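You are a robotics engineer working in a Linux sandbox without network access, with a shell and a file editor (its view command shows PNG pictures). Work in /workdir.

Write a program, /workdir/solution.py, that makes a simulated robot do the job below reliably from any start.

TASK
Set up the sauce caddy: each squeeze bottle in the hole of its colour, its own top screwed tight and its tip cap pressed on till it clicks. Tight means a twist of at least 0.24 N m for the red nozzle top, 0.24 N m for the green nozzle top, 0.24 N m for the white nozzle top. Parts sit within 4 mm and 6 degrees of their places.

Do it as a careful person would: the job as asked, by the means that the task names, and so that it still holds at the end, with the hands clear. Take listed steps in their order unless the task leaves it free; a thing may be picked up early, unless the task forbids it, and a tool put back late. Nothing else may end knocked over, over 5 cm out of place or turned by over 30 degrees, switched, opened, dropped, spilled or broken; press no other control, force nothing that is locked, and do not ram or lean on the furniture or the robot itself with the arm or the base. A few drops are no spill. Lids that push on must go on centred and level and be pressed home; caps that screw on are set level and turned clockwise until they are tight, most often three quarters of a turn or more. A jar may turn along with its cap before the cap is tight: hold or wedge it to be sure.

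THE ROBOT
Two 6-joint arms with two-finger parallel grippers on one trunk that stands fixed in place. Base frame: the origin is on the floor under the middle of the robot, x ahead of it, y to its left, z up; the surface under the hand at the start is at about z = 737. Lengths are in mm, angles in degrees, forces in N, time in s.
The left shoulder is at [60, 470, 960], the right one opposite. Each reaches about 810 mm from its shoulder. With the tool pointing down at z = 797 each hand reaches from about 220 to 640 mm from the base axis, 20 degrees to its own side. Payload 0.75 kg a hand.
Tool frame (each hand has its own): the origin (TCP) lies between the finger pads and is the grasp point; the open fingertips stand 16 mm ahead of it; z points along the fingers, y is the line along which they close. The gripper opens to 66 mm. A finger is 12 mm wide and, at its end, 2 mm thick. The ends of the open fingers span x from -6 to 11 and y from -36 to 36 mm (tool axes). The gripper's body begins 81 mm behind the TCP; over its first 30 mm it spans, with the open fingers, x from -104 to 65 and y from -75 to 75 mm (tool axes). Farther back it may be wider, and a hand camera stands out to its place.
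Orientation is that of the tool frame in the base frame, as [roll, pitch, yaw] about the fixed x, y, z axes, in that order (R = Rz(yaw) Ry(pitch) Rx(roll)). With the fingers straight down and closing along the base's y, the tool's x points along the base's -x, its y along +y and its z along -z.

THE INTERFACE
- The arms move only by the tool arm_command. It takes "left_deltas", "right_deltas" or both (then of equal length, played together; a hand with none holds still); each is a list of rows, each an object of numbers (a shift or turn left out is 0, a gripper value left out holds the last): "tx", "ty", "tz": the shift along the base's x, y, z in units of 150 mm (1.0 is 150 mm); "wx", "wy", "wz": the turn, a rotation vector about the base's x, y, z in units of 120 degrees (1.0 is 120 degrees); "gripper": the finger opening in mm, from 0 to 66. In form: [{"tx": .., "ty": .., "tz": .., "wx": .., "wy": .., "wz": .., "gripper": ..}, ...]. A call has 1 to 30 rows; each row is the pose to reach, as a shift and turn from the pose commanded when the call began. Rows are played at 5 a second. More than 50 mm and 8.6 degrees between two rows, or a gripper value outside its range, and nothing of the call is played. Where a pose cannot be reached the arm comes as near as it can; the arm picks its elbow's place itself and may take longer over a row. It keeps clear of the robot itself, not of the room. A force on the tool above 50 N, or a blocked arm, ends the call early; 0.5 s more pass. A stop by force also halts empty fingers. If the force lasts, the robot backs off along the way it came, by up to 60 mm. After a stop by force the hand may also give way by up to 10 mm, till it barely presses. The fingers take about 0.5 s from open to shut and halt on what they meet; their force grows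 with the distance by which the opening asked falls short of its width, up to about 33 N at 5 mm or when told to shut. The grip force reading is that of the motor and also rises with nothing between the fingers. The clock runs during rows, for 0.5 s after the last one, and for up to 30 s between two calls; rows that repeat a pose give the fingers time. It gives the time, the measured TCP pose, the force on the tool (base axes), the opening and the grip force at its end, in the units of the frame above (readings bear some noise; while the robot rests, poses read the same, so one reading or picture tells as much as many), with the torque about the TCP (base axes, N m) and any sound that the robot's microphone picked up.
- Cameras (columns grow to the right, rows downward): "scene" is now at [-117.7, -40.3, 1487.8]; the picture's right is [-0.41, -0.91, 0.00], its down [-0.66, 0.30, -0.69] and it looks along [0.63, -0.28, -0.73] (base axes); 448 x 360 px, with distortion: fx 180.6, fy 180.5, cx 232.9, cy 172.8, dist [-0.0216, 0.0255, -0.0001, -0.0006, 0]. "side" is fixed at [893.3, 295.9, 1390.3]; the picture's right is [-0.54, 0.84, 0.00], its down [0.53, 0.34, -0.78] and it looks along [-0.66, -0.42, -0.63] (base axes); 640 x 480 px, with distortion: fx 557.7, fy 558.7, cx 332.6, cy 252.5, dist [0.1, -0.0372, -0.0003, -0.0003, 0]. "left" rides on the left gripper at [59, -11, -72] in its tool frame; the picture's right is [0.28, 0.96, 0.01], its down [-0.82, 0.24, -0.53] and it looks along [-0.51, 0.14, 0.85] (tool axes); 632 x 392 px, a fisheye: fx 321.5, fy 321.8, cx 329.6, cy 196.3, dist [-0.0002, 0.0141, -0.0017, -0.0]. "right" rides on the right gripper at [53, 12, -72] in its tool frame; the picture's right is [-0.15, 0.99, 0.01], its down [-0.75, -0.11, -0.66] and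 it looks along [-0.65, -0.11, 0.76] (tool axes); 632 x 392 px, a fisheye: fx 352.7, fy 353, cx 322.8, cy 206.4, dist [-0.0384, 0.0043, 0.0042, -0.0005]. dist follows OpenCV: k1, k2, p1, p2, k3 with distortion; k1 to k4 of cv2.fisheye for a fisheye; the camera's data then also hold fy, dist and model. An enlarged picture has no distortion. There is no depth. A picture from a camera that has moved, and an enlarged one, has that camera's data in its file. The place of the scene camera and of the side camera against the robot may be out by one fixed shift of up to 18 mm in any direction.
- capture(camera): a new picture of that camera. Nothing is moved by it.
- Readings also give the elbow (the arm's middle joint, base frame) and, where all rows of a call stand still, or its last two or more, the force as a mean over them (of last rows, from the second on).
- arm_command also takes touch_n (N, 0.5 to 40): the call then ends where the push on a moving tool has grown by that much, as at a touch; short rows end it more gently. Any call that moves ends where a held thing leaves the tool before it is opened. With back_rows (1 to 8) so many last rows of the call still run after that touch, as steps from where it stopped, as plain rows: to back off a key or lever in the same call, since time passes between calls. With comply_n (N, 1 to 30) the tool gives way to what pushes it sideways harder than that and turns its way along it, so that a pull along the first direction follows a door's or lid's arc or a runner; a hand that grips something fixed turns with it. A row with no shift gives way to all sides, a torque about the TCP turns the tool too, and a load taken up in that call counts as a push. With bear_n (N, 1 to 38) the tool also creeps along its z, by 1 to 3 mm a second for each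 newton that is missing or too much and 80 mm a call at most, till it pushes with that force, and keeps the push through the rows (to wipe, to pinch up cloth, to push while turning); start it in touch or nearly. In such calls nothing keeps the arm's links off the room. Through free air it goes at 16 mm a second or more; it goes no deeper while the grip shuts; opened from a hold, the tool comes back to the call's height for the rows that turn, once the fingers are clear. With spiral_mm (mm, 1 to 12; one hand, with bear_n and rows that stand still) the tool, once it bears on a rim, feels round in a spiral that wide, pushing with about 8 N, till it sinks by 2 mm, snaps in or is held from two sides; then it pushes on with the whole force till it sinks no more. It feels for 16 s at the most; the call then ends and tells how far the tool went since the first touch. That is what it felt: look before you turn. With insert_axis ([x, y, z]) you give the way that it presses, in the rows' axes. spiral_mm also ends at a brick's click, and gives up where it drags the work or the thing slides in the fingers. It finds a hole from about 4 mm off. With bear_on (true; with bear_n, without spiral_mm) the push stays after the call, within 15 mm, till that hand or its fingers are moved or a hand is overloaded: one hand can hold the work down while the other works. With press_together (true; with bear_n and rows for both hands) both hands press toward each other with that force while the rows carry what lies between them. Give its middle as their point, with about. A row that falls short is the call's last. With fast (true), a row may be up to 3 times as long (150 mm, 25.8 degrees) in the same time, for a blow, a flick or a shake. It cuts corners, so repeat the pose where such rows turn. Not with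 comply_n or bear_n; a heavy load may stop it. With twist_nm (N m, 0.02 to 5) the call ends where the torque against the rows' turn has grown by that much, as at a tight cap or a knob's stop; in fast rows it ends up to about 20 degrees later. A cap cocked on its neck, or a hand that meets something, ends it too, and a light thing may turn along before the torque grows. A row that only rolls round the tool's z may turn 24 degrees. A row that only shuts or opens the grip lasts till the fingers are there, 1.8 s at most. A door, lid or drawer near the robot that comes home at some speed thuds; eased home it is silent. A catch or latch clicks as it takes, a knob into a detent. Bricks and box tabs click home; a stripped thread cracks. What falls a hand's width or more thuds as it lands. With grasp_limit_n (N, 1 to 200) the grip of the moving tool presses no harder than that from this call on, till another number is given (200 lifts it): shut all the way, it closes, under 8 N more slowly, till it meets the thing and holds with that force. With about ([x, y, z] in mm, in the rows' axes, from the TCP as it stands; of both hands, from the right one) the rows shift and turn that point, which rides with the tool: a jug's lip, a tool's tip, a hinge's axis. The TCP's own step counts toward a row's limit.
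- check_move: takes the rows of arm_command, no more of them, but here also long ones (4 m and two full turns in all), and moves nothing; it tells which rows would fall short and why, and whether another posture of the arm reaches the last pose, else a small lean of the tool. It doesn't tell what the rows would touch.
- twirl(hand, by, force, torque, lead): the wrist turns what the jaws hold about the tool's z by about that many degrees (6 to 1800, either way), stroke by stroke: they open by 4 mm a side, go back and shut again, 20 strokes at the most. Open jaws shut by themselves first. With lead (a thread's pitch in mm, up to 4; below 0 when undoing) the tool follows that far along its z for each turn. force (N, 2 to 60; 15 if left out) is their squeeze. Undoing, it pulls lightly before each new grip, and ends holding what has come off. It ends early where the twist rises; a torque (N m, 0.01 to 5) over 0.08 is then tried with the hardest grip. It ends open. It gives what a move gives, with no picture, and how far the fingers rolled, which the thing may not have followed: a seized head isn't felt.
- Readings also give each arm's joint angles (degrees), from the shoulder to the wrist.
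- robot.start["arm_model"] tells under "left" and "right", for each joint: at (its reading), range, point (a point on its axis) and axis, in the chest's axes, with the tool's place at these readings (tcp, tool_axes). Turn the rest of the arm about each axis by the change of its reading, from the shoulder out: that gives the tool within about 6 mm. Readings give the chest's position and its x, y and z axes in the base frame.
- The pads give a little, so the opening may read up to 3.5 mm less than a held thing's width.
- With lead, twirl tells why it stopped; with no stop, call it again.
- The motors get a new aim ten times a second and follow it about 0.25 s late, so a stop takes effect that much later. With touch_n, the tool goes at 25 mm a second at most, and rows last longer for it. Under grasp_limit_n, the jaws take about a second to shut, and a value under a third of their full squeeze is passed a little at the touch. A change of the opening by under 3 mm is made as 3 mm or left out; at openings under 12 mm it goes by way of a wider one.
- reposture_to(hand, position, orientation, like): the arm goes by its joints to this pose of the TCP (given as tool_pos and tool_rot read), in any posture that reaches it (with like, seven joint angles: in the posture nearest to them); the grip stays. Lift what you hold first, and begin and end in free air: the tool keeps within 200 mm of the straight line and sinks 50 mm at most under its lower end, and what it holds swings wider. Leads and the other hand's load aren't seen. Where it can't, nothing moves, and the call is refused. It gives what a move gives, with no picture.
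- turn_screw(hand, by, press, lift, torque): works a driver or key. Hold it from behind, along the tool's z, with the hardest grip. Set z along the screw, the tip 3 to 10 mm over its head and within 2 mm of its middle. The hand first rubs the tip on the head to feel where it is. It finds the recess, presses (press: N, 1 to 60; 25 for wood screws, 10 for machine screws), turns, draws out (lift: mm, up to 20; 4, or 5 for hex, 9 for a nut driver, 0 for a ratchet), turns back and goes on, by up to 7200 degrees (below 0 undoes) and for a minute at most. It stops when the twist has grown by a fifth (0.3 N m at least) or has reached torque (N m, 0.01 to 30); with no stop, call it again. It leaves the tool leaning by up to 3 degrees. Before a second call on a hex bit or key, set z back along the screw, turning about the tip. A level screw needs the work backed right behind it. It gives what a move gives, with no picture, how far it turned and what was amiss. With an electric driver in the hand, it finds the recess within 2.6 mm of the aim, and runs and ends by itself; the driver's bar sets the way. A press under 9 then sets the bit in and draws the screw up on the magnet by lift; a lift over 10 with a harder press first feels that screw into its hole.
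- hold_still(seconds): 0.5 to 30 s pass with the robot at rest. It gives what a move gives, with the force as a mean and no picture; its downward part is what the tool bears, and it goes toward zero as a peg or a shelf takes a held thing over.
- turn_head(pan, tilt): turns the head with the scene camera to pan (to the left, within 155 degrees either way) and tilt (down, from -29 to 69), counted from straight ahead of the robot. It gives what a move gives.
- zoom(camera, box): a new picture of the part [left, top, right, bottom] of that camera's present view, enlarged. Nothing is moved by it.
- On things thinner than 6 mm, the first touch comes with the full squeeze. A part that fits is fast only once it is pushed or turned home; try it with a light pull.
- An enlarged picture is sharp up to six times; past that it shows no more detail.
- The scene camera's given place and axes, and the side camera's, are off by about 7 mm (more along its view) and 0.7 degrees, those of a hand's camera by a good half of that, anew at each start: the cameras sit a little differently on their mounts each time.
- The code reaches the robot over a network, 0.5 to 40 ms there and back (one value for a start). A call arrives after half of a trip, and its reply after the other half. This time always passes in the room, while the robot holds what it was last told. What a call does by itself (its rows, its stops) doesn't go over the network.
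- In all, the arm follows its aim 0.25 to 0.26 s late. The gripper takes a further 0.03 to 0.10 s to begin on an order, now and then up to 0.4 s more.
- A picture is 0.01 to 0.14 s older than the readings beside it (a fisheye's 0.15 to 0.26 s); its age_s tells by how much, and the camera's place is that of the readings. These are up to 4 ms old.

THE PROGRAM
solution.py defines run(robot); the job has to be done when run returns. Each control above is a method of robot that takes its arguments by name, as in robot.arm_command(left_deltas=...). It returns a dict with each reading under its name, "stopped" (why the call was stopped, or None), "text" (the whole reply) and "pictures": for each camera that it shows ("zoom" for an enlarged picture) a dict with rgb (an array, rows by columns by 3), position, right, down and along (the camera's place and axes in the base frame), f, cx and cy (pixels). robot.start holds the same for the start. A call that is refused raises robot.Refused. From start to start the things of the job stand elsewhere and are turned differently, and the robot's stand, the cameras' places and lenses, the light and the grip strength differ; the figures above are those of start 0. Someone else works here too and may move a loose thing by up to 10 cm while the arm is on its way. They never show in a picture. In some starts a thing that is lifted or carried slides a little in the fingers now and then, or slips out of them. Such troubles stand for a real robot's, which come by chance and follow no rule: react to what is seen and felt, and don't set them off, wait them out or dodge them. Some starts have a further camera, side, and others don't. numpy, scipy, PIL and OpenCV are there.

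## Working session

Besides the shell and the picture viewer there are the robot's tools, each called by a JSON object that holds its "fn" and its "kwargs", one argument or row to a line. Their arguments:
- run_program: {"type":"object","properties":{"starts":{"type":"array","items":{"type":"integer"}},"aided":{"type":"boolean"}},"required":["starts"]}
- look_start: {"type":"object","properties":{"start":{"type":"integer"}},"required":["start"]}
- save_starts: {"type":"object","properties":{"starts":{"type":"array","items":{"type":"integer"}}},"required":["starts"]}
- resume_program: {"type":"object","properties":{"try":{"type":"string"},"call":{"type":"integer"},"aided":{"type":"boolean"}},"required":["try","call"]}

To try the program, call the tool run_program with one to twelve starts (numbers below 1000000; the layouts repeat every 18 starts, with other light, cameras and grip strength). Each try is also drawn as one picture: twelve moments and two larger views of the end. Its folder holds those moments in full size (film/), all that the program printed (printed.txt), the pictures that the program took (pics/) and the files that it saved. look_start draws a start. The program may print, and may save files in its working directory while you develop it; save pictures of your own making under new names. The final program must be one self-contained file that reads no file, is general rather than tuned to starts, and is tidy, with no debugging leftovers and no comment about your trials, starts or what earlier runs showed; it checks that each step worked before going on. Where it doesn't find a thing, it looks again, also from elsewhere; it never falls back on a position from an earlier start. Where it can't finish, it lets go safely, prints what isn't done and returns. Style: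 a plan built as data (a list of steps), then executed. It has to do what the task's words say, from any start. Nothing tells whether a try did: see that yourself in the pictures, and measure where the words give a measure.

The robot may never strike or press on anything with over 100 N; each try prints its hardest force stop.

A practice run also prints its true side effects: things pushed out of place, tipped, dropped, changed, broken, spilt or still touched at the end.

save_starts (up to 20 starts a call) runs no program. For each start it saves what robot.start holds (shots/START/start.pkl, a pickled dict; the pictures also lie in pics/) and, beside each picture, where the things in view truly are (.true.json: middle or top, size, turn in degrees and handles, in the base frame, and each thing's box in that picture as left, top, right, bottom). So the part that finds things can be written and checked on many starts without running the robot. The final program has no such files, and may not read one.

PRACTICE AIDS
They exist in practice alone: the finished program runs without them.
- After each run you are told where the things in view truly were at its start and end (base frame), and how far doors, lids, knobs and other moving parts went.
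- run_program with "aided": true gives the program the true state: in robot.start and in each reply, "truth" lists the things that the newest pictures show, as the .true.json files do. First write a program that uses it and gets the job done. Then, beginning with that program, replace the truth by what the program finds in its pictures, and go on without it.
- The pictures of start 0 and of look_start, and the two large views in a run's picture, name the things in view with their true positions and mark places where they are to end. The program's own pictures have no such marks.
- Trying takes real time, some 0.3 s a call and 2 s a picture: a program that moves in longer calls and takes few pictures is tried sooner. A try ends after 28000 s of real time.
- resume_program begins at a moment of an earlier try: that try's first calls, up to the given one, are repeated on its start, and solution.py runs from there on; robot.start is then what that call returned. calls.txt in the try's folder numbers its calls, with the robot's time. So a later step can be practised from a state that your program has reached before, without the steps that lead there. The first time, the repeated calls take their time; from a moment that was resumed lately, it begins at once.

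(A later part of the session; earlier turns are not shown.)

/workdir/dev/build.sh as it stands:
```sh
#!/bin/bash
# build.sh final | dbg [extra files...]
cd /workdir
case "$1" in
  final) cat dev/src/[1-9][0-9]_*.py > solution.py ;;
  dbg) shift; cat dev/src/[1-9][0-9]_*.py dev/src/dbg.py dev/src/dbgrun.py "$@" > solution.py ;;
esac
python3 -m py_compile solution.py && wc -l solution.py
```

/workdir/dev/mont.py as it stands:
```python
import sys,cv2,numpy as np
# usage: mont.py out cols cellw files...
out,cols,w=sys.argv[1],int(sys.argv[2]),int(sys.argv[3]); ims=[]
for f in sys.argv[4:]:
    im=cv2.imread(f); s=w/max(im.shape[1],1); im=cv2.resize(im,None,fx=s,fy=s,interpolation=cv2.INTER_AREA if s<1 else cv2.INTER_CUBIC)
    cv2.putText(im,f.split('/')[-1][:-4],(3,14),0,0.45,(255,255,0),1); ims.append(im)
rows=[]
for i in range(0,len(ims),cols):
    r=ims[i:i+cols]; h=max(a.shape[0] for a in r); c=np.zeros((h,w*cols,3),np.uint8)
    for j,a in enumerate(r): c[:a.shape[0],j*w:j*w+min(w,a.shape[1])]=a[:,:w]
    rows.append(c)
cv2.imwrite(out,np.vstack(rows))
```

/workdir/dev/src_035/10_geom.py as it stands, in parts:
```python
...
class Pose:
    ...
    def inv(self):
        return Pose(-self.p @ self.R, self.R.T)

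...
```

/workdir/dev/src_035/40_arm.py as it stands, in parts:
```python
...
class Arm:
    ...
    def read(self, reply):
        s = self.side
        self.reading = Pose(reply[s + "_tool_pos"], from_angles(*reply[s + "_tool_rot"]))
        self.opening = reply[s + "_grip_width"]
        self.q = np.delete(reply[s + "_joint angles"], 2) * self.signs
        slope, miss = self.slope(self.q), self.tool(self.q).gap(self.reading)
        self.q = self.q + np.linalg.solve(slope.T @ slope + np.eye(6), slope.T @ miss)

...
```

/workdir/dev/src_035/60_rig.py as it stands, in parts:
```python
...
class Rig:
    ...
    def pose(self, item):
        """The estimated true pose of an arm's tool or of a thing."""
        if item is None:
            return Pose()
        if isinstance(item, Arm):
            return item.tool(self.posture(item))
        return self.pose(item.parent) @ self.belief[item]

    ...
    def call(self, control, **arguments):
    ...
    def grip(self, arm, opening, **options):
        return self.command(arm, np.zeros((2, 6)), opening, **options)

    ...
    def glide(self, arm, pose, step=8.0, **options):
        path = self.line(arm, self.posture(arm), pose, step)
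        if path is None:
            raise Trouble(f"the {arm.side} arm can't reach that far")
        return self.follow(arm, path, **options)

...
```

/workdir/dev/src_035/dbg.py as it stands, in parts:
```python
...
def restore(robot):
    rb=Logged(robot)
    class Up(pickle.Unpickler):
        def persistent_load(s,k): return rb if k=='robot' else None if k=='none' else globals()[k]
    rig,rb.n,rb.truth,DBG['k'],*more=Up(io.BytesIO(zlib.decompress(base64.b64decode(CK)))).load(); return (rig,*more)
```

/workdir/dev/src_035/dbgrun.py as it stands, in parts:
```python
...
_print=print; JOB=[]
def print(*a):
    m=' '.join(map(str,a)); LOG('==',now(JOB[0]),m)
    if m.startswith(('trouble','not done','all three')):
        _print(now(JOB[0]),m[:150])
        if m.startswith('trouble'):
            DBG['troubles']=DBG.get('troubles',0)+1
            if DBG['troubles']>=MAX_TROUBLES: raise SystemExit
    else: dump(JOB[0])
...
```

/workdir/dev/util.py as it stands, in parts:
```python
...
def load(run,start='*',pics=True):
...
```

```bash
cd /workdir && cat dev/src/70_plan.py dev/src/dbg.py dev/src/dbgrun.py
```

```text
# ---------------------------------------------------------------- room to move

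def skin(low, high, spacing):
    """Points all over the surface of a box."""
    grid = np.array(list(product(*[np.linspace(a, b, int((b - a) / spacing) + 2) for a, b in zip(low, high)])))
    return grid[((grid == low) | (grid == high)).any(1)]


def bent(q, side):
    """A posture with its wrist well off the straight position, to one side."""
    return np.r_[q[:4], math.copysign(max(abs(q[4]), 17.9), side), q[5]]


class Planner(Rig):
    """Finds postures and ways that keep the arms clear of everything."""
    STAND = [((-260, -620, 0), (186, 620, 838), False), ((-270, -40, 830), (-190, 40, 1500), True),
             ((-30, 380, 830), (150, 560, 1010), True), ((-30, -560, 830), (150, -380, 1010), True)]
    BODY_POINTS, FOREARM_POINTS = np.vstack([skin(*box, 30) for box in Arm.BODY]), skin(*Arm.FOREARM, 45)
    FINGER_POINTS = np.linspace(Fingers.CORNERS[:-1], Fingers.CORNERS[1:], 3).reshape(-1, 3)

    def __init__(self, robot):
        super().__init__(robot)
        self.furniture = [Solid(Pose(), (140, -900, 0), (1000, 900, TABLE_HEIGHT + 165))]
        self.chance, self.whim = np.random.default_rng(0), 0.0  # the whim varies the choices after a failure
        self.caution = 0.0  # more room round the things, for plans that are made in advance
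        self.home = {arm: arm.postures(Pose([300, 430 * arm.sign, 1130], pointing(-10 * arm.sign, 0)))[0]
                     for arm in self.arms}

    def carried(self, thing, item):
        return thing is item or thing.parent is item or (isinstance(thing.parent, Thing)
                                                         and self.carried(thing.parent, item))

    @contextmanager
    def cautious(self):
        self.caution = 3.5
        try:
            yield
        finally:
            self.caution = 0.0

    def held(self, arm):
        return next((thing for thing in self.things if thing.parent is arm), None)

    def idle(self):
        return [arm for arm in self.arms if not self.held(arm)]

    def arm_solids(self, arm, q, opening):
        solids, tool = arm.bulk(q, self.caution), arm.tool(q)
        for i, side in product(range(3), ([1, 1, 1], [1, -1, 1])):
            corners = (np.vstack(Fingers.CORNERS[i:i + 2]) + Y * opening / 2) * side
            solids.append(Solid(tool, corners.min(0), corners.max(0)))
        return solids

    def obstacles(self, arm, without=()):
        """All that the arm could run into, but for some things (with what they carry) or the other arm."""
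        solids = [Solid(Pose(), *solid, pad=self.caution) for solid in self.STAND] + self.furniture
        for thing in self.things:
            if thing.known and not any(self.carried(thing, item) for item in (arm, *without)):
                pad = self.caution + 3 * (thing.parent is self.floor and not thing.inspected and thing.shape is not CADDY)
                solids += [Solid(self.pose(thing), *solid, pad=pad) for solid in thing.shape.solids]
        for other in self.arms:
            if other is not arm and other not in without:
                solids += self.arm_solids(other, self.posture(other), other.opening)
        return solids

    def load(self, arm):
        """Points on what the hand holds, in its own frame."""
        return np.vstack([np.zeros((0, 3))] + [(self.pose(arm).inv @ self.pose(thing))(thing.shape.hull)
                                               for thing in self.things if thing.known and self.carried(thing, arm)])

    def room(self, arm, postures, solids, opening=None, load=()):
        """For each posture, how near the arm and its load come to any of the solids."""
        finger = self.FINGER_POINTS + Y * (arm.opening if opening is None else opening) / 2
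        hand = np.vstack([self.BODY_POINTS, finger, finger * [1, -1, 1], np.reshape(load, (-1, 3))])
        _, fore, tool = arm.links(np.atleast_2d(postures))
        points = np.concatenate([local @ R.transpose(0, 2, 1) + p[:, None]
                                 for local, (p, R) in ((hand, tool), (self.FOREARM_POINTS, fore))], 1)
        least = np.full(len(points), 60.0)
        for solid in solids:
            near = solid.distance(tool[0] - 90 * tool[1][..., 2]) < 330
            near |= solid.distance(fore[0] + 150 * fore[1][..., 2]) < 230
            if near.any():
                least[near] = np.minimum(least[near], solid.distance(points[near]).min(1))
        return least

    def options(self, arm, pose, margin=6.0):
        """The usable postures for a pose, each with a measure of how awkward it is."""
        return [(q, max(0, 22 - abs(q[4])) + max(0, abs(q[3]) - 60) / 8 + max(0, abs(q[5]) - 100) / 15
                 + max(0, 42 - q[2]) / 2)
                for q in arm.postures(pose, margin) if abs(q[3]) < 110 and abs(q[4]) > 10]

    def sweep(self, arm, start, goal):
        """Postures from one to another. While the wrist passes its straight position, the other joints rest."""
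        stops, path = [start, goal], []
        if start[4] * goal[4] < 0:
            straight = start + (goal - start) * start[4] / (start[4] - goal[4])
            stops[1:1] = [bent(straight, q[4]) for q in stops]
        for a, b in zip(stops, stops[1:]):
            path += list(np.linspace(a, b, math.ceil(np.abs((b - a) / [2.5, 2.5, 3.5, 6, 6, 7]).max()) + 1)[1:])
        return path

    def route(self, arm, goal, wanted=30.0):
        """Postures on a way to the goal that keeps `wanted` clear, or as nearly as its ends allow."""
        start, solids, load = self.posture(arm), self.obstacles(arm), self.load(arm)
        ends = self.room(arm, [start, goal], solids, load=load)
        low, high = np.min([start, goal, arm.LOW + 15], 0), np.max([start, goal, arm.HIGH - 15], 0)
        rise = np.array([0, -1, 0, 0, 1, 0])
        ways = [[start + a * rise, goal + b * rise]
                for a, b in sorted(product((0, 7, 15, 25), repeat=2), key=sum)]
        ways += [[start + a * rise, self.home[arm], goal + b * rise] for a, b in product((0, 10, 25), repeat=2)]
        ways += [[q + self.chance.normal(size=6) * [10, 8, 12, 10, 15, 15] + 12 * rise for q in (start, goal)]
                 for _ in range(60)]
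        best = -math.inf, None
        for vias in ways:
            path = [start]
            for q in [bent(via, via[4]) for via in np.clip(vias, low, high)] + [goal]:
                path += self.sweep(arm, path[-1], q)
            tcp = arm.links(path)[2][0]
            needed = np.minimum(wanted, np.minimum(*[end - 3 + 0.15 * np.linalg.norm(tcp - tcp[i], axis=1)
                                                     for end, i in zip(ends, (0, -1))]))
            spare = ((self.room(arm, path, solids, load=load) - needed) / np.maximum(needed, 6)).min()
            best = max(best, (spare, path), key=lambda item: item[0])
            if spare >= 0:
                break
        if best[0] < -0.5:
            raise Trouble(f"the {arm.side} arm finds no clear way")
        return best[1]

    def travel(self, arm, goal):
        for i, (_, piece) in enumerate(groupby(self.route(arm, goal), lambda q: q[4] > 0)):
            piece = [q for q in piece if abs(q[4]) > 10]
            if i:
                self.swivel(arm, piece[0])
            if piece and (self.follow(arm, piece)["stopped"] or np.abs(self.posture(arm) - piece[-1]).max() > 20):
                raise Trouble(f"the {arm.side} arm was held up on its way")
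        if norm(self.pose(arm).p - arm.tool(goal).p) > 5:
            self.follow(arm, [goal])

    def parked(self, arm):
        return np.abs(self.posture(arm) - self.home[arm]).max() < 10

    def park(self, arm):
        if not self.parked(arm):
            self.travel(arm, self.home[arm])

    def make_room(self, arm):
        """Parks the other arm unless it holds something."""
        if not self.held(self.other(arm)):
            self.park(self.other(arm))

    def choose(self, arm, candidates, solids, opening, least=3.0, load=(), near=None):
        """Of (cost, poses in a row) the cheapest that can be passed with room to spare: (cost, postures) or None."""
        ranked = []
        for cost, poses in candidates:
            for q, awkward in self.options(arm, poses[0]):
                detour = 0 if near is None else np.abs(q - near).sum() / 25
                ranked.append((cost + awkward + detour + self.whim * self.chance.random(), q, poses))
        best = None
        for cost, q, poses in sorted(ranked, key=lambda item: item[0]):
            if best and cost >= best[0]:
                break
            row = [q]
            for pose in poses[1:]:
                row.append(arm.nearest(pose, row[-1], 5))
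                if row[-1] is None or np.abs(row[-1] - row[-2]).max() > 50:
                    break
            else:
                between = np.linspace(row[:-1] or row, row[1:] or row, 4).reshape(-1, 6)
                room = self.room(arm, between, solids, opening, load).min()
                cost += max(0, least + 12 - room) * 1.5 + sum(max(0, 42 - q[2]) / 2 for q in row[1:2])
                if room >= least and (not best or cost < best[0]):
                    best = cost, row
        return best


# ---- dev only
import pickle, time
np.set_printoptions(precision=2, suppress=True, linewidth=200)
class Logged:
    def __init__(s, robot):
        s.robot, s.start, s.Refused = robot, robot.start, robot.Refused; s.state = {}; s.truth = {}; s.n = 0; s.rec('start', {}, robot.start)
    def rec(s, name, kw, r):
        s.state.update({k: v for k, v in r.items() if k.startswith(('left', 'right', 'time'))})
        s.truth.update({t['name']: t for t in r.get('truth') or []}); s.last_truth = {t['name']: t for t in r.get('truth') or []}
        d = {k: v for k, v in r.items() if k != 'pictures'}
        d['pictures'] = {c: {k: (cv2.imencode('.png', v[..., ::-1])[1] if k == 'rgb' else v) for k, v in p.items()} for c, p in r.get('pictures', {}).items()}
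        d['state'] = dict(s.state)
        with open('log.pkl', 'ab') as f: pickle.dump((name, kw, d), f)
    def __getattr__(s, name):
        def f(**kw):
            s.n += 1; r = getattr(s.robot, name)(**kw); s.rec(name, kw, r)
            ex = [l for l in r['text'].split('\n') if l and not l.startswith(('left_', 'right_', 'chest', 'head', 'time_s', 'left joints', 'right joints'))] if name not in ('zoom', 'capture') else []
            if r.get('stopped') or ex: LOG('  #%d' % s.n, name, r.get('stopped'), ex)
            return r
        return f
def LOG(*a):
    with open('log.txt', 'a') as f: f.write(' '.join(map(str, a)) + '\n')
_locate, _observe, _measure = locate, Belief.observe, Rig.measure
DBG = {}
def locate(view, shape, colour, guess, doubt, covers=(), turns=None):
    DBG['args'] = a = view, shape, colour, guess, doubt, covers, turns; DBG['fit'] = _locate(*a); return DBG['fit']
def observe(s, *a):
    DBG['surprise'] = _observe(s, *a); return DBG['surprise']
Belief.observe = observe
def measure(s, view, shape, colour, where, *a, **k):
    DBG['surprise'] = -1; t0 = time.process_time(); r = _measure(s, view, shape, colour, where, *a, **k); f = DBG['fit']; guess = DBG['args'][3]
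    DBG['k'] = DBG.get('k', 0) + 1; nm = next((t.name for t in s.things if t.shape is (shape.parts[0][0] if isinstance(shape, Joined) else shape) and t.colour == colour), type(shape).__name__)
    im = np.ascontiguousarray(view.rgb[..., ::-1])
    for pose, col, rad in ((guess, (255, 100, 0), 6), (f.pose, (0, 255, 255) if r else (0, 0, 255), 10)):
        px = view.trace(shape.contour(pose, view.eye), DBG['args'][5])[1]
        for u in px[view.shows(px)]: cv2.circle(im, (int(u[0] * 8), int(u[1] * 8)), rad, col, -1, cv2.LINE_AA, 3)
    txt = 'v%03d #%d %s %s %s %.2f n%d s%.1f' % (DBG['k'], s.robot.n, view.arm.side if view.arm else 'scene', nm, 'ok' if r else 'FAIL', f.score, view.shows(px).sum(), DBG['surprise'])
    cv2.putText(im, txt, (4, 20), 0, .6, (0, 0, 0), 4); cv2.putText(im, txt, (4, 20), 0, .6, (255, 255, 0), 1); cv2.imwrite('v%03d.jpg' % DBG['k'], im)
    with open('fits.pkl', 'ab') as fh:
        pickle.dump(dict(k=DBG['k'], n=s.robot.n, name=nm, colour=colour, cam=(view.pose.p, view.pose.R), guess=(guess.p, guess.R), fit=(f.pose.p, f.pose.R), doubt=DBG['args'][4], score=f.score, ok=bool(r),
                         covers=[(next((n for n, v in globals().items() if v is sh), getattr(sh,'opening',None)), p.p, p.R) for sh, p in DBG['args'][5]], turns=DBG['args'][6],
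                         shape=next((n for n, v in globals().items() if v is shape), None), parts=[(next(n for n, v in globals().items() if v is sh), p.p, p.R) for sh, p in getattr(shape, 'parts', [])]), fh)
    LOG('   ', txt, 'moved', centred(shape, guess).gap(centred(shape, f.pose)).round(1), 'd%.0f' % norm(f.pose(shape.middle) - view.eye), '%.1fs' % (time.process_time() - t0))
    return r
Rig.measure = measure

_settle=Rig.settle
def settle(s,arm,pose,across,along,tilt,axis=None,point=(0,0,0),tries=6):
    n0=s.robot.n; g0=(s.pose(arm)@Pose(point)).gap(pose@Pose(point)); r=_settle(s,arm,pose,across,along,tilt,axis,point,tries)
    LOG('    settle',arm.side,(across,along,tilt),g0[:3].round(1),'->',(s.pose(arm)@Pose(point)).gap(pose@Pose(point)).round(1),'in',s.robot.n-n0,'miss %.1f'%r); return r
Rig.settle=settle
import io, base64, zlib, copy
def _ids(): return {id(v):k for k,v in globals().items() if isinstance(v,(Lathe,Caddy)) or (isinstance(v,type) and v.__module__==Pose.__module__)}
def dump(rig,*more):
    ids=_ids()
    class Pk(pickle.Pickler):
        def persistent_id(s,o): return 'robot' if isinstance(o,Logged) else 'none' if isinstance(o,np.ndarray) and o.size>60000 else ids.get(id(o))
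    b=io.BytesIO(); Pk(b).dump((rig,rig.robot.n,rig.robot.truth,DBG.get('k',0))+more); open('ck_%d.txt'%rig.robot.n,'w').write('CK=%r\n'%base64.b64encode(zlib.compress(b.getvalue())))
    LOG('checkpoint',rig.robot.n)
def restore(robot):
    rb=Logged(robot)
    class Up(pickle.Unpickler):
        def persistent_load(s,k): return rb if k=='robot' else None if k=='none' else globals()[k]
    rig,rb.n,rb.truth,DBG['k'],*more=Up(io.BytesIO(zlib.decompress(base64.b64decode(CK)))).load(); return (rig,*more)

NAMES={BOTTLE:'%s squeeze bottle',TOP:'%s nozzle top',CAP:'%s tip cap'}
def now(job): return '#%d t%.0f'%(job.robot.n,job.robot.state.get('time_s',0))
def err(job,thing):
    t=job.robot.last_truth.get('wooden sauce caddy' if thing.shape is CADDY else NAMES[thing.shape]%thing.colour)
    if t and 'centre' in t: return 'err %s tilt %s/%.1f'%((job.pose(thing)([0,0,33] if thing.shape is CADDY else thing.shape.middle)-t['centre']).round(1),t.get('tilt'),angle(job.pose(thing).axis,Z))
    return ''
def traced(cls,name,before=None,after=None):
    f=getattr(cls,name)
    def g(s,*a,**k):
        if before: LOG('  '+now(s),name,before(s,*a,**k))
        r=f(s,*a,**k)
        if after: LOG('  '+now(s),name,'->',after(s,r,*a,**k))
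        return r
    setattr(cls,name,g)
def rel(P): return '%s lean %.1f'%(P.p.round(1),angle(P.axis,Z))
traced(Handler,'take',lambda s,t,w:'%s %s c%.0f q%s tilt %.0f'%(t.name,w.arm.side,w.cost,w.postures[1].round(),angle(w.arm.tool(w.postures[1]).axis,-Z)),lambda s,r,t,w:'width %.1f'%w.arm.opening)
traced(Handler,'shift',lambda s,t,w:t.name)
traced(Handler,'let_go',lambda s,t,p:'%s at %s q%s'%(t.name,rel(s.pose(p).inv@s.pose(t)),t.parent.q.round()))
traced(Handler,'check_hold',None,lambda s,r,a,t:'%s slid %.1f mid %s ax %s w%.1f'%(t.name,r,s.belief[t](t.shape.middle).round(1),s.belief[t].axis.round(2),a.opening))
traced(Fitter,'sits_on',None,lambda s,r,t,b,h:'%s %s %s (<%.1f)'%(r,t.name,rel(s.relative(t,b)),h))
traced(Fitter,'stroke',None,lambda s,r,a,t:'twist %.2f q5 %.0f h %.1f'%(r,a.q[5],s.belief[t].p[2]))
traced(Fitter,'push',None,lambda s,r,a,*x:'F %d clicks %d'%(r,s.clicks))
traced(Surveyor,'seek',None,lambda s,r,v,t,l:'%s %.2f %s'%(t.name,r,r>l and (t.parent.name,s.middle(t).round(),err(s,t))))
traced(Surveyor,'inspect',None,lambda s,r,t:'%s %s ax %s'%(t.name,s.middle(t).round(),s.pose(t).axis.round(2)))
traced(Surveyor,'calibrate',None,lambda s,r,a:'%s %s'%(a.side,s.belief[a,'error']))
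traced(Planner,'travel',None,lambda s,r,a,g:'%s %s'%(a.side,g.round()))
_spot,_watch,SP=Surveyor.spot,Surveyor.watch,[]
def spot(s,view,thing,pose):
    r=_spot(s,view,thing,pose); SP.append('%s:%s'%(thing.name[0]+thing.name.split()[-1][0],'-' if r is None else '%d/%d'%(100*r,100*thing.clarity)))
    if r is not None and r<0.75*thing.clarity:
        im=np.ascontiguousarray(view.rgb[...,::-1]); im=cv2.resize(im,None,fx=2,fy=2)
        for u in view.trace(s.figure(thing).contour(pose,view.eye),s.covers(thing,view.arm))[1]: cv2.circle(im,(int(u[0]*16+4),int(u[1]*16+4)),6,(255,0,255),-1,cv2.LINE_AA,3)
        cv2.imwrite('w%04d_%s.jpg'%(s.robot.n,SP[-1][:2]),im)
    return r
def watch(s):
    SP.clear(); n=s.robot.n; t0=time.process_time()
    try: _watch(s)
    finally: LOG('    watch',s.robot.n-n,'%.1fs'%(time.process_time()-t0),*SP)
Surveyor.spot,Surveyor.watch=spot,watch
_sight=Rig.sight
def sight(s,arm,thing,**k):
    r=_sight(s,arm,thing,**k); e=err(s,thing)
    if e: LOG('       ',e)
    return r
Rig.sight=sight
_trace=Rig.trace
def trace(s,arm,poses):
    r=_trace(s,arm,poses); t=s.held(arm)
    LOG('  '+now(s),'trace short by',s.pose(arm).gap(poses[-1]).round(1),'F',r[arm.side+'_force'],'hole '+rel(s.hole(t).inv@s.pose(t)) if t and t.shape is BOTTLE else ''); return r
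Rig.trace=trace
_roll=Rig.roll
def roll(s,arm,degrees,*a,**k):
    return _roll(s,arm,degrees,*a,**k)
Rig.roll=roll
_print=print; JOB=[]
def print(*a):
    m=' '.join(map(str,a)); LOG('==',now(JOB[0]),m)
    if m.startswith(('trouble','not done','all three')):
        _print(now(JOB[0]),m[:150])
        if m.startswith('trouble'):
            DBG['troubles']=DBG.get('troubles',0)+1
            if DBG['troubles']>=MAX_TROUBLES: raise SystemExit
    else: dump(JOB[0])
_init=Job.__init__
def init(s,robot): _init(s,robot); JOB.append(s)
Job.__init__=init
_run=run; MAX_TROUBLES=6
def run(robot):
    try:
        if 'CK' in globals():
            job,=restore(robot); JOB.append(job); plan=make_plan(job); execute(job,plan); attempt(job,job.clear_hands); print('not done:',[s.title for s in plan if not s.done()])
        else: _run(Logged(robot))
    except SystemExit: _print('gave up')
    except Exception:
        import traceback; LOG(traceback.format_exc()); _print(traceback.format_exc()[-400:])
_push=Fitter.push
def push(s,arm,*a):
    _c=s.command; p0=arm.reading; o=s.other(arm); o0=o.reading
    def c(*a,**k):
        r=_c(*a,**k); LOG('      push F',r[arm.side+'_force'],'d',p0.gap(arm.reading).round(1),'w',arm.opening,'other',o0.gap(o.reading)[:3].round(1),r[o.side+'_force']); return r
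    s.command=c
    try: return _push(s,arm,*a)
    finally: del s.command
Fitter.push=push
```

```bash
cd /workdir && cat dev/lg.sh; dev/lg.sh 35 50 1095 1140 a | cut -c1-220 | tail -50
```

```text
#!/bin/bash
# lg.sh RUN START [from] [to] [a]: the log between call numbers; a = with fits
f=$(ls -d /workdir/runs/$(printf %03d $1)_start$2)/log.txt
awk -v a=${3:-0} -v b=${4:-99999} '{ if (match($0,/#[0-9]+/)) n=substr($0,RSTART+1,RLENGTH-1)+0; if (n>=a && n<=b) print }' $f | grep -v "checkpoint\|stops so far" | if [ "$5" = a ]; then cat; else grep -v "  watch \|settle\|travel\|^        err\| ok 0\.\|push F\|roll [0-9] \|roll 12 "; fi | sed 's/  */ /g; s/\[ /[/g' | cut -c1-${W:-170}
 #1099 t1628 trace short by [0.5 -0.3 -3.2 -0.6 0. 0.2] F [-4.3, -2.8, 4.2] 
 v191 #1100 right white cap ok 0.81 n58 s0.0 moved [-0. 0. -0. 0. 0.1 -4.5] d91 0.4s
 err [-1.8 -1.8 -2.6] tilt 1/0.8
 #1100 t1628 check_hold -> white cap slid 0.1 mid [2.1 -0. 8.7] ax [1. 0. -0.] w13.3
 #1100 t1628 sits_on -> True white cap [0.4 0.4 39.4] lean 0.7 (<44.0)
 #1100 t1628 sits_on -> False white cap [0.4 0.4 39.4] lean 0.7 (<38.2)
 #1101 t1630 let_go white cap at [-0.1 0.2 36.6] lean 0.4 q[26. 41. 104. 94. 86. 36.]
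 v192 #1103 right white cap ok 0.76 n104 s0.2 moved [-0.2 0.1 0.1 -0.4 -0. -0.1] d89 0.4s
 err [-2.7 -2.2 -2.3] tilt 0/0.2
 v193 #1105 right white cap ok 0.81 n104 s0.3 moved [0. -0.3 -0.1 0. -0. 2.2] d118 0.3s
 err [-2.7 -2.4 -2.3] tilt 0/0.2
 v194 #1106 right white top ok 0.81 n92 s2.0 moved [0.3 -0.4 0.1 0.6 -0.8 5.7] d130 0.5s
 err [-2.5 -2.4 -1.3] tilt 0/0.6
 #1106 t1633 sits_on -> True white cap [0.1 0.4 36.8] lean 0.4 (<45.0)
== #1106 t1633 press the white cap home
 #1109 t1645 travel -> right [51. 25. 74. 0. 80. 0.]
 watch 1 0.0s cc:- rb:- gb:-
 v195 #1111 right white top ok 0.72 n131 s1.4 moved [0.3 0.4 0.4 0.5 0.9 -2.3] d151 0.5s
 err [-2.2 -2.4 -1.2] tilt 0/0.7
 v196 #1112 right white cap ok 0.62 n102 s0.8 moved [-0.2 0.3 0.1 -0.7 -0. -5.9] d130 0.4s
 err [-2.3 -2.3 -1.8] tilt 0/0.2
 settle right (1, 1.5, 1.5) [-1. -0.8 -2.2] -> [0.1 0.4 0.3 0.4 -0.2 -0.2] in 1 miss 0.6
 push F [7.6, 8.7, 4.3] d [-0.7 -0.6 -0.6 0. -0. 0.1] w 2.0 other [-0.1 -0.1 0. ] [1.1, -3.1, -0.6]
 push F [5.2, 7.4, 3.8] d [-0.8 -0.7 -0.6 0.1 -0.1 0.1] w 2.0 other [-0.2 -0.1 0. ] [0.9, -2.6, 0.9]
 push F [1.0, 3.4, 5.3] d [-1.4 -1.3 -0.6 0.2 -0.1 0.1] w 2.0 other [-0.4 -0.3 0. ] [1.4, -4.6, 0.4]
 push F [8.4, 12.3, 11.8] d [-2.2 -1.6 -0.4 0.2 -0.1 0.1] w 2.0 other [-0.7 -0.3 0.3] [0.1, -3.2, 0.9]
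 push F [9.3, 12.8, 13.4] d [-2.7 -1.9 -0.4 0.3 -0.1 0.1] w 2.0 other [-0.9 -0.5 0.3] [0.0, -3.1, -0.1]
 push F [1.5, 0.5, 11.1] d [-3.3 -2.8 -0.6 -0.1 0.1 0.2] w 2.0 other [-1.5 -0.9 0.3] [-0.3, -3.6, 1.1]
 push F [4.2, 6.7, 15.5] d [-3.4 -2.8 -0.6 -0.1 0.1 0.2] w 2.0 other [-1.6 -1. 0.3] [-0.9, -1.8, -0.6]
 push F [3.0, 6.1, 16.2] d [-3.4 -2.8 -0.6 -0.1 0.1 0.2] w 2.0 other [-1.7 -1. 0.3] [0.6, -2.4, 0.0]
 push F [7.6, 10.0, 20.8] d [-3.6 -2.8 -0.8 -0.2 -0.1 0.3] w 2.0 other [-1.8 -1.1 0.3] [-0.8, -3.1, 0.5]
 push F [7.7, 10.2, 25.8] d [-3.7 -3.2 -1.1 -0.3 -0. 0.3] w 2.0 other [-1.8 -1.1 0.2] [-1.0, -1.5, -0.3]
 push F [9.3, 12.8, 28.4] d [-4.1 -3.5 -1.3 -0.4 0. 0.3] w 2.0 other [-2. -1.2 0.2] [-0.6, -2.8, 0.5]
 push F [11.4, 16.3, 33.4] d [-4.4 -3.7 -1.3 -0.4 0. 0.3] w 2.0 other [-2. -1.2 0.1] [0.4, -3.6, 0.1]
 push F [9.4, 12.9, 33.5] d [-4.5 -3.7 -1.4 -0.4 0. 0.3] w 2.0 other [-2.2 -1.3 0.1] [-0.7, -3.2, -0.9]
 push F [5.6, 9.2, 34.2] d [-4.7 -3.8 -1.3 -0.4 0. 0.3] w 2.0 other [-2.4 -1.4 0.1] [-0.5, -3.7, 0.1]
 push F [5.5, 8.2, 37.9] d [-5.4 -4.1 -1.3 -0.5 0.2 0.3] w 2.0 other [-2.9 -1.6 0.1] [-0.6, -5.4, 0.3]
 push F [-3.7, -5.2, -3.5] d [-0.8 0.5 7. 0.6 -0.7 -0. ] w 2.0 other [-0.8 -0.6 0. ] [0.9, 0.6, -0.5]
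 #1132 t1667 push -> F 36 clicks 2
 v197 #1135 right white top ok 0.74 n128 s0.6 moved [0.1 -0.4 0.5 -0.3 0.1 8.7] d155 0.5s
 err [-2.1 -2.2 -1. ] tilt 1/0.6
 v198 #1136 right white cap ok 0.61 n96 s0.7 moved [0.3 -0.1 0.2 0.7 0.1 -7.5] d134 0.4s
 err [-1.9 -2.2 -1.4] tilt 1/0.8
 #1136 t1670 sits_on -> False white cap [0.2 -0.2 37.4] lean 0.1 (<36.5)
== #1136 t1670 trouble: the white cap doesn't click
 #1139 t1678 travel -> right [9. -21. 97. 0. 103. -1.]
 watch 1 1.2s cc:77/79 rb:75/75 gb:76/74
```

```bash
cd /workdir && dev/lg.sh 35 47 680 730 a | cut -c1-220 | tail -60
```

```text
 v128 #681 right white top ok 0.69 n204 s1.9 moved [0.5 0.7 -2.3 0. 0.2 3.4] d171 0.3s
 #681 t942 inspect -> white top [369. -11. 771.] ax [0. -0. 1.]
 #683 t951 travel -> right [10. 8. 126. 0. 46. -2.]
 watch 4 1.4s cc:81/80 rb:80/71 gb:79/76 wb:62/64 wt:67/68 wc:55/57
 v129 #688 right white cap ok 0.64 n104 s1.0 moved [0.7 0.1 -1.6 0.8 0.9 0. ] d170 0.2s
 #688 t951 inspect -> white cap [379. -399. 754.] ax [-0.54 -0.84 -0. ]
== #688 t951 stand the white bottle at a work place
 #688 t951 shift white top
 #688 t951 take white top right c32 q[56. 54. 59. 0. 66. 96.] tilt 0
 #690 t989 travel -> right [56. 49. 58. 0. 73. 96.]
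 watch 4 0.5s cc:- rb:- gb:- wb:62/64 wt:60/68 wc:-
 v130 #695 right white top ok 0.70 n202 s1.4 moved [-0.2 -0.2 -1.7 0.2 -0.1 -3.6] d139 0.3s
 err [-3.9 -4.7 0.2] tilt 0/0.3
 settle right (1.0, 1.2, 1.5) [0.5 -0.1 -2.4] -> [-0.2 0.1 1. 0. 0.2 -0.1] in 1 miss 0.9
 #699 t995 take -> width 44.8
 v131 #701 right white top ok 0.72 n178 s0.6 moved [-0. -0.2 -1.1 0.2 0. 6. ] d84 0.4s
 err [-3.5 -4.8 -0.5] tilt 0/0.7
 #701 t997 check_hold -> white top slid 1.3 mid [3.7 0. -6.4] ax [-0.01 0. -1. ] w44.8
 #703 t1005 travel -> right [5. 33. 96. -1. 51. 97.]
 watch 3 1.4s cc:81/80 rb:80/71 gb:80/76 wb:61/64 wc:57/57
 v132 #707 right white top ok 0.71 n168 s1.7 moved [-0. 0.9 -1.5 -0.4 -0.1 -3.2] d85 0.4s
 err [-4.5 -5.1 -2.8] tilt 1/0.3
 #707 t1005 check_hold -> white top slid 2.0 mid [4.7 -0. -5. ] ax [-0. -0. -1.] w43.8
 settle right (4, 2, 1.5) [0.3 -0.8 -0.8] -> [0.3 -0.8 -0.8 -0.2 -0.1 -0. ] in 0 miss 0.5
 #709 t1010 let_go white top at [64.5 -429.1 2.1] lean 0.2 q[3. 36. 96. 6. 47. 97.]
 v133 #711 right white top ok 0.72 n183 s2.6 moved [5.3 0. 0.2 0.1 0.5 -0. ] d84 0.4s
 err [-5.2 -5.2 -2.4] tilt 1/0.7
 v134 #714 right white top ok 0.72 n183 s0.2 moved [0.1 -0.3 -0.1 -0. -0.3 6.4] d84 0.4s
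 err [-5.2 -4.4 -2.5] tilt 0/0.4
 v135 #718 right white top FAIL 0.15 n198 s-1.0 moved [6.2 -14.5 0.6 1.7 6. 14. ] d137 0.4s
 err [-10.5 -4.2 -57.6] tilt 1/0.0
 v136 #719 right white top FAIL 0.15 n198 s-1.0 moved [4.1 -13.5 1.6 1.9 6.4 14.2] d136 0.3s
 err [-10.5 -4.2 -57.6] tilt 1/0.0
== #719 t1019 trouble: the white top is not where it should be
 #727 t1021 seek -> white top 0.38 False
 #730 arm_command None ['heard: thud']
 #730 t1038 travel -> right [9. -21. 97. 0. 103. -1.]
 watch 3 1.2s cc:81/80 rb:80/71 gb:80/76 wb:62/64 wc:58/57
```

```bash
cd /workdir && for d in runs/03[245]_*; do echo -n "$d: "; grep "push -> " $d/log.txt | sed 's/.*push -> F //; s/ clicks /c/' | tr '\n' ' '; echo; done; dev/lg.sh 35 50 1136 1260 a | grep -n "push\|==" | cut -c1-150
```

```text
runs/032_start1: 27c1 27c2 23c3 
runs/032_start12: 7c1 2c2 9c3 
runs/032_start14: 35c1 22c2 21c3 
runs/032_start16: 
runs/032_start17: 25c1 20c2 22c3 
runs/032_start3: 23c1 20c2 16c3 
runs/032_start4: 6c1 9c2 10c3 
runs/032_start6: 21c1 22c2 23c3 
runs/032_start8: 5c1 9c2 12c3 
runs/032_start9: 21c1 29c2 18c3 
runs/034_start0: 23c1 28c2 27c3 
runs/034_start13: 5c1 15c2 9c3 
runs/034_start15: 20c1 11c2 18c3 
runs/034_start16: 19c1 6c2 
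runs/034_start2: 12c1 8c2 11c3 
runs/034_start5: 17c1 6c2 22c3 
runs/034_start6: 25c1 24c2 21c3 
runs/034_start7: 17c1 22c2 19c3 
runs/035_start36: 23c1 23c2 27c3 
runs/035_start37: 25c1 22c2 24c3 
runs/035_start39: 21c1 24c2 25c3 
runs/035_start40: 7c1 14c2 16c3 
runs/035_start44: 26c1 28c2 22c3 
runs/035_start45: 8c1 13c2 7c3 
runs/035_start46: 16c1 17c2 7c3 
runs/035_start47: 17c1 22c2 27c3 
runs/035_start48: 16c1 18c2 14c3 
runs/035_start50: 24c1 15c2 36c2 22c3 
runs/035_start52: 8c1 7c2 14c3 
runs/035_start53: 27c1 4c2 15c3 
4:== #1136 t1670 trouble: the white cap doesn't click
20:== #1159 t1698 stand the white bottle at a work place
21:== #1159 t1698 hold the white bottle
32:== #1171 t1724 press the white cap home
40: push F [1.1, 0.7, 16.3] d [-0.2 -0.2 -0.2 0.1 0. -0.1] w 2.4 other [-0.1 0. 0. ] [2.7, 0.6, -0.5]
41: push F [5.5, 6.5, 20.9] d [-0.4 -0.3 -0.3 0.2 0.1 -0.1] w 2.4 other [-0.1 0. 0. ] [1.6, -0.3, 0.7]
42: push F [1.3, 2.7, 20.2] d [-0.5 -0.3 -0.4 0.3 0. -0.1] w 2.4 other [-0.1 0. -0.1] [1.3, -1.1, 0.4]
43: push F [-1.8, -2.0, 19.7] d [-0.5 -0.3 -0.4 0.2 0.1 -0.2] w 2.4 other [-0.1 0. -0.1] [0.3, -0.4, -0.1]
45: push F [6.7, 7.7, 24.8] d [-0.9 -0.8 -1.4 0.1 0.2 -0.1] w 2.4 other [-0.2 0. 0. ] [1.5, -0.8, 0.4]
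46: push F [-3.1, -4.8, 6.4] d [-0.7 -0.9 -1.3 0.1 0.2 -0.2] w 2.4 other [-0.2 0. 0. ] [0.3, 0.3, 0.7]
47: #1187 t1745 push -> F 22 clicks 3
53:== #1191 t1748 put the white bottle into its hole
98:== #1237 t1823 clear the hands and look the work over
105:== #1249 t1835 all three bottles stand in the caddy, closed and capped
```

```bash
cd /workdir && python3 dev/mont.py /tmp/m.png 3 420 runs/035_start47/v131.jpg runs/035_start47/v132.jpg runs/035_start47/v133.jpg runs/035_start47/v134.jpg runs/035_start47/v135.jpg; sed -n 695,720p runs/035_start47/calls.txt | cut -c1-200; cat dev/t4.py
```

```text
695 989.1 s zoom
696 991.3 s arm_command
697 992.8 s arm_command
698 993.7 s arm_command
699 995.3 s arm_command
700 996.8 s arm_command
701 996.8 s zoom
702 1004.0 s arm_command
703 1004.9 s arm_command
704 1004.9 s zoom
705 1006.0 s zoom
706 1006.2 s zoom
707 1006.3 s zoom
708 1008.4 s arm_command
709 1009.8 s arm_command
710 1010.6 s arm_command
711 1010.7 s zoom
712 1012.8 s arm_command
713 1013.9 s arm_command
714 1013.9 s zoom
715 1016.1 s arm_command
716 1017.2 s arm_command
717 1019.1 s arm_command
718 1019.1 s zoom
719 1019.5 s zoom
720 1020.9 s turn_head
"""t4.py RUN START 'name part' [mm]: when a thing truly moved"""
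import sys; exec(open('/workdir/dev/util.py').read())
L=load(sys.argv[1],sys.argv[2],False); last=None; th=float(sys.argv[4]) if len(sys.argv)>4 else 3
d=glob.glob(f'/workdir/runs/{int(sys.argv[1]):03d}_start{sys.argv[2]}')[0]; off=len(open(d+'/calls.txt').readlines())-(len(L)-1); j=0
for i,(n,kw,r) in enumerate(L):
    for t in r.get('truth') or []:
        if sys.argv[3] in t['name'] and 'centre' in t:
            if last is None or norm(np.subtract(t['centre'],last))>th: print('#%d-%d'%(j+off,i+off),n,[k for k in kw if 'deltas' in k],t['centre'],t['yaw'],t.get('tilt')); last=t['centre']
            j=i
```

View /tmp/m.png

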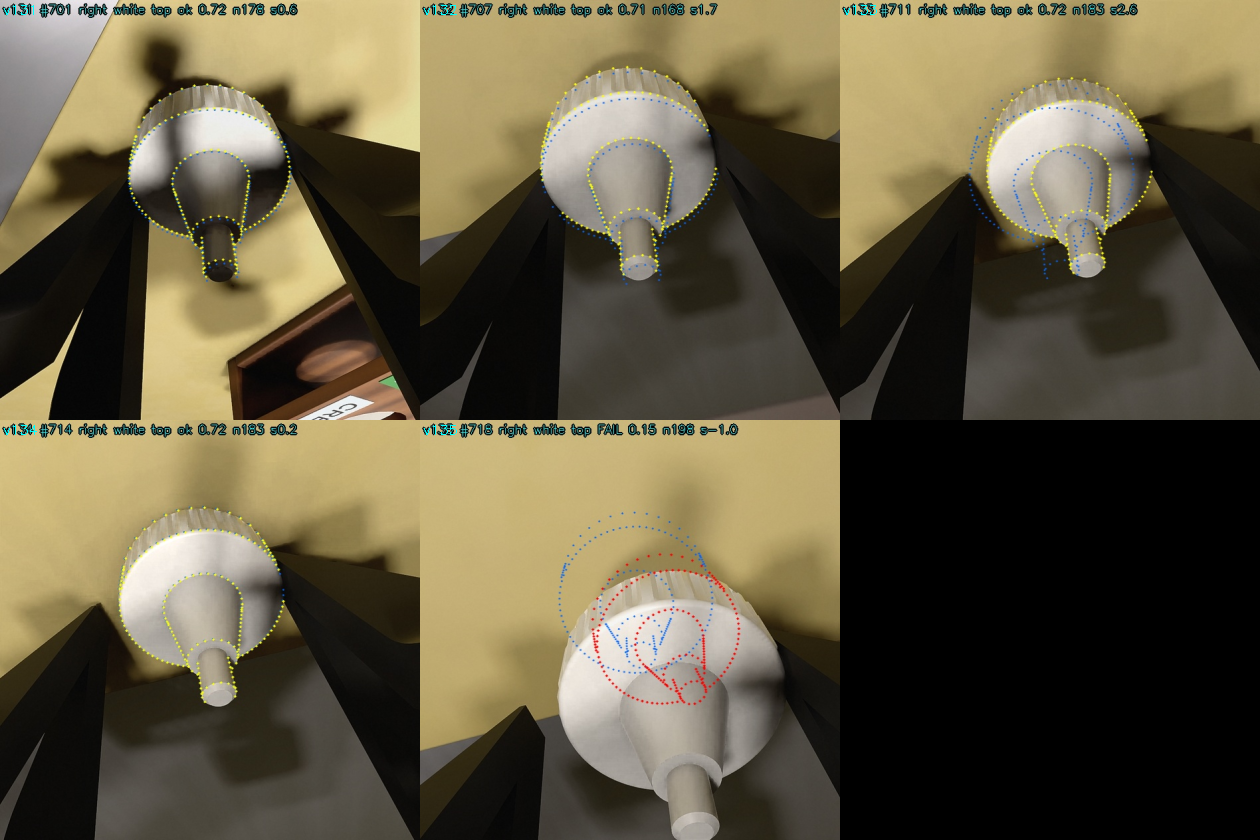

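```bash
cd /workdir && ls runs/035_start47/ck_* && cat dev/e17.py | head -30; cat dev/util.py; python3 - <<'E'
exec(open('/workdir/dev/util.py').read())
L=load(35,47,False)
for i in range(696,720):
    n,kw,r=L[i]; print(i,n,{k:v for k,v in kw.items() if 'deltas' not in k and k!='box'}, r.get('right_grip_width'), r.get('right_grip_force'), r.get('right_tool_pos'))
E
```

```text
runs/035_start47/ck_10.txt
runs/035_start47/ck_1024.txt
runs/035_start47/ck_1048.txt
runs/035_start47/ck_107.txt
runs/035_start47/ck_1090.txt
runs/035_start47/ck_124.txt
runs/035_start47/ck_152.txt
runs/035_start47/ck_249.txt
runs/035_start47/ck_289.txt
runs/035_start47/ck_309.txt
runs/035_start47/ck_364.txt
runs/035_start47/ck_376.txt
runs/035_start47/ck_407.txt
runs/035_start47/ck_426.txt
runs/035_start47/ck_457.txt
runs/035_start47/ck_557.txt
runs/035_start47/ck_591.txt
runs/035_start47/ck_619.txt
runs/035_start47/ck_63.txt
runs/035_start47/ck_669.txt
runs/035_start47/ck_688.txt
runs/035_start47/ck_741.txt
runs/035_start47/ck_747.txt
runs/035_start47/ck_75.txt
runs/035_start47/ck_774.txt
runs/035_start47/ck_788.txt
runs/035_start47/ck_825.txt
runs/035_start47/ck_926.txt
runs/035_start47/ck_969.txt
runs/035_start47/ck_974.txt
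runs/035_start47/ck_989.txt
def run(robot):
    rig=Planner(Logged(robot)); rig.fixtures.append(Solid(Pose(),(150,-900,0),(900,900,900)))
    for arm in rig.arms: rig.park(arm)
    rig.call('turn_head',pan=0,tilt=52); rig.head=View(rig.robot.capture(camera='scene')['pictures']['scene'])
    for p in product((310,560),(-390,0,390),(770,)): rig.picture(None,np.array(p),.25*norm(p-rig.head.eye))
import pickle,sys,glob,time,os
from scipy.optimize import least_squares
for _f in sorted(glob.glob('/workdir/dev/src/[1-8][0-9]_*.py')): exec(compile(open(_f).read(),_f,'exec'))
np.set_printoptions(precision=2,suppress=True,linewidth=200)
def load(run,start='*',pics=True):
    d=glob.glob(f'/workdir/runs/{int(run):03d}_start{start}')[0]; out=[]
    with open(d+'/log.pkl','rb') as f:
        while True:
            try: n,kw,r=pickle.load(f)
            except EOFError: break
            if pics:
                for p in r.get('pictures',{}).values(): p['rgb']=cv2.imdecode(p['rgb'],1)[...,::-1].copy()
            out.append((n,kw,r))
    return out
SG={'left':np.array([-1,1,1,-1,1,-1.]),'right':np.ones(6)}
def rpose(st,h): return Pose(st[h+'_tool_pos'],from_angles(*st[h+'_tool_rot']))
def rq(st,h): return np.delete(np.array(st[h+'_joint angles']),2)*SG[h]
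def tpose(truth,name):
    t=next(t for t in truth if t['name']==name); c=np.array(t['centre'])
    return Pose(c-[0,0,t['size'][2]/2],rz(t['yaw']))
def draw(v,shape,pose,im=None,col=(0,255,255),covers=(),r=8):
    im=np.ascontiguousarray(v.rgb[...,::-1]) if im is None else im
    px=v.trace(shape.contour(pose,v.eye),covers)[1]
    for u in px[v.shows(px)]: cv2.circle(im,(int(round(u[0]*8)),int(round(u[1]*8))),r,col,-1,cv2.LINE_AA,3)
    return im
def label(im,s,y=16): cv2.putText(im,s,(4,y),0,.55,(0,0,0),3); cv2.putText(im,s,(4,y),0,.55,(255,255,0),1); return im
def sheet(ims,cols,w,out='/workdir/dev/m.png'):
    ims=[cv2.resize(a,(w,int(a.shape[0]*w/a.shape[1])),interpolation=cv2.INTER_AREA) for a in ims]; rows=[]
    for i in range(0,len(ims),cols):
        r=ims[i:i+cols]; c=np.zeros((max(a.shape[0] for a in r),w*cols,3),np.uint8)
        for j,a in enumerate(r): c[:a.shape[0],j*w:j*w+w]=a
        rows.append(c)
    cv2.imwrite(out,np.vstack(rows))
def fits(run,start='*'):
    """[(record, View)] of all measured fits of a run"""
    d=glob.glob(f'/workdir/runs/{int(run):03d}_start{start}')[0]; L=load(run,start); out=[]
    with open(d+'/fits.pkl','rb') as f:
        while True:
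            try: out.append(pickle.load(f))
            except EOFError: break
    pics=[i for i,(n,kw,r) in enumerate(L) if n in('zoom','capture')]
    first=min(r['n'] for r in out); calls=[l.split() for l in open(d+'/calls.txt')]; off=len(calls)-(len(L)-1)
    res=[]
    for r in out:
        i=r.get('pn',r['n'])-off; P=L[i][2].get('pictures')
        if P: res.append((r,View(list(P.values())[0],Pose(*r['cam'])),L[i][2]))
    return res
696 arm_command {} 61.8 0.0 [371.2, -6.4, 771.2]
697 arm_command {} 61.8 0.0 [372.0, -6.7, 767.8]
698 arm_command {} 61.8 0.0 [372.6, -6.8, 766.7]
699 arm_command {'grasp_limit_n': 22} 44.8 18.5 [372.3, -7.2, 766.7]
700 arm_command {} 44.8 19.8 [372.4, -6.1, 793.1]
701 zoom {'camera': 'right'} None None None
702 arm_command {} 43.8 19.1 [507.8, -430.0, 815.4]
703 arm_command {} 43.8 18.7 [509.9, -430.1, 795.4]
704 zoom {'camera': 'scene'} None None None
705 zoom {'camera': 'scene'} None None None
706 zoom {'camera': 'scene'} None None None
707 zoom {'camera': 'right'} None None None
708 arm_command {} 43.8 18.5 [510.3, -430.2, 773.4]
709 arm_command {} 43.8 18.9 [510.3, -431.0, 766.5]
710 arm_command {'grasp_limit_n': 200} 54.8 0.2 [510.2, -431.0, 766.6]
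711 zoom {'camera': 'right'} None None None
712 arm_command {'grasp_limit_n': 8} 44.0 9.8 [510.2, -431.1, 766.6]
713 arm_command {'grasp_limit_n': 200} 55.0 0.0 [510.2, -431.1, 766.6]
714 zoom {'camera': 'right'} None None None
715 arm_command {'grasp_limit_n': 8} 44.0 9.5 [511.2, -431.0, 766.5]
716 arm_command {'grasp_limit_n': 200} 55.0 0.0 [511.2, -431.0, 766.5]
717 arm_command {} 55.0 0.1 [510.0, -430.2, 824.1]
718 zoom {'camera': 'right'} None None None
719 zoom {'camera': 'right'} None None None
```

```bash
cd /workdir && cat > dev/e18.py <<'E'
def where(rig, tag):
    r = rig.robot.capture(camera='right'); t = next((t for t in r['truth'] if t['name'] == 'white nozzle top'), None)
    arm = rig.right
    _print(tag, 't%.1f' % rig.robot.state['time_s'], 'w', arm.opening, t and (t['centre'], t.get('tilt'), t['yaw'], arm.reading.inv(t['centre']).round(1)))
def run(robot):
    job, = restore(robot); JOB.append(job); arm = job.right
    job.call('hold_still', seconds=0.5); arm.lead = np.zeros(6)
    where(job, 'start')
    for w in 58.5, 62, 65.5:
        job.call('hold_still', seconds=6)
        where(job, 'waited')
        job.grip(arm, w)
        where(job, 'opened')
    job.glide(arm, job.pose(arm) + 8 * Z); where(job, 'up')
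E
dev/build.sh dbg runs/035_start47/ck_688.txt dev/e18.py
```

```text
2494 solution.py
```

{"fn": "resume_program", "kwargs": {
  "try": "035_start47",
  "call": 710,
  "aided": true
}}

```text
start 47: the program ran to its end; ended at 1035 s after 16 calls; force stops 0; side effects: none; picture: runs/036_start47/film.png
truly, at the start (base frame, mm): wooden sauce caddy middle [562.0, -38.0, 779.0], turned -96.0 degrees; red squeeze bottle middle [374.0, 87.0, 812.0], turned 147.0 degrees; green squeeze bottle middle [406.0, 160.0, 812.0], turned 125.0 degrees; white squeeze bottle middle [477.0, 296.0, 812.0], turned 144.0 degrees; red nozzle top middle [334.0, -162.0, 770.0], turned 139.0 degrees; red tip cap middle [548.0, -398.0, 753.0], turned 22.0 degrees; green nozzle top middle [404.0, -304.0, 770.0], turned 176.0 degrees; green tip cap middle [464.0, -294.0, 753.0], turned 162.0 degrees; white nozzle top middle [373.0, -6.0, 770.0], turned -129.0 degrees; white tip cap middle [383.0, -395.0, 753.0], turned 56.0 degrees; yellow drying board middle [476.0, -43.0, 741.0], turned -95.0 degrees
truly, at the end (base frame, mm): wooden sauce caddy middle [562.0, -38.0, 779.0], turned -96.0 degrees; red squeeze bottle middle [583.0, 41.0, 820.0], turned -145.0 degrees; green squeeze bottle middle [573.0, -38.0, 820.0], turned 120.0 degrees; white squeeze bottle middle [477.0, 297.0, 812.0], turned 144.0 degrees; red nozzle top middle [583.0, 41.0, 897.0], turned -11.0 degrees; red tip cap middle [583.0, 41.0, 919.0], turned -55.0 degrees; green nozzle top middle [573.0, -38.0, 897.0], turned -5.0 degrees; green tip cap middle [573.0, -38.0, 919.0], turned -143.0 degrees; white nozzle top middle [520.0, -425.0, 778.0], turned -169.0 degrees; white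 tip cap middle [384.0, -395.0, 753.0], turned -33.0 degrees; yellow drying board middle [476.0, -42.0, 741.0], turned -95.0 degrees; sauce caddy leaflet middle [801.0, -101.0, 869.0], turned -105.0 degrees
start t1011.7 w 54.8 ([514.0, -425.0, 771.0], 0, -169.0, array([ 6.9,  2.9, -3.9]))
waited t1018.2 w 54.8 ([514.0, -425.0, 771.0], 1, -169.0, array([ 6.9,  2.9, -3.9]))
opened t1019.2 w 58.8 ([516.0, -425.0, 770.0], 1, -169.0, array([ 7.1,  4.9, -2.9]))
waited t1025.7 w 58.8 ([516.0, -425.0, 770.0], 1, -169.0, array([ 7.1,  4.9, -2.9]))
opened t1026.6 w 61.8 ([517.0, -425.0, 770.0], 1, -169.0, array([ 7.4,  5.8, -2.8]))
waited t1033.2 w 61.8 ([517.0, -425.0, 770.0], 1, -169.0, array([ 7.3,  5.8, -2.7]))
opened t1034.1 w 65.8 ([519.0, -425.0, 770.0], 1, -169.0, array([ 7.6,  7.8, -2.7]))
up t1035.4 w 65.8 ([520.0, -425.0, 778.0], 2, -169.0, array([ 7.7,  8.4, -2.6]))
```

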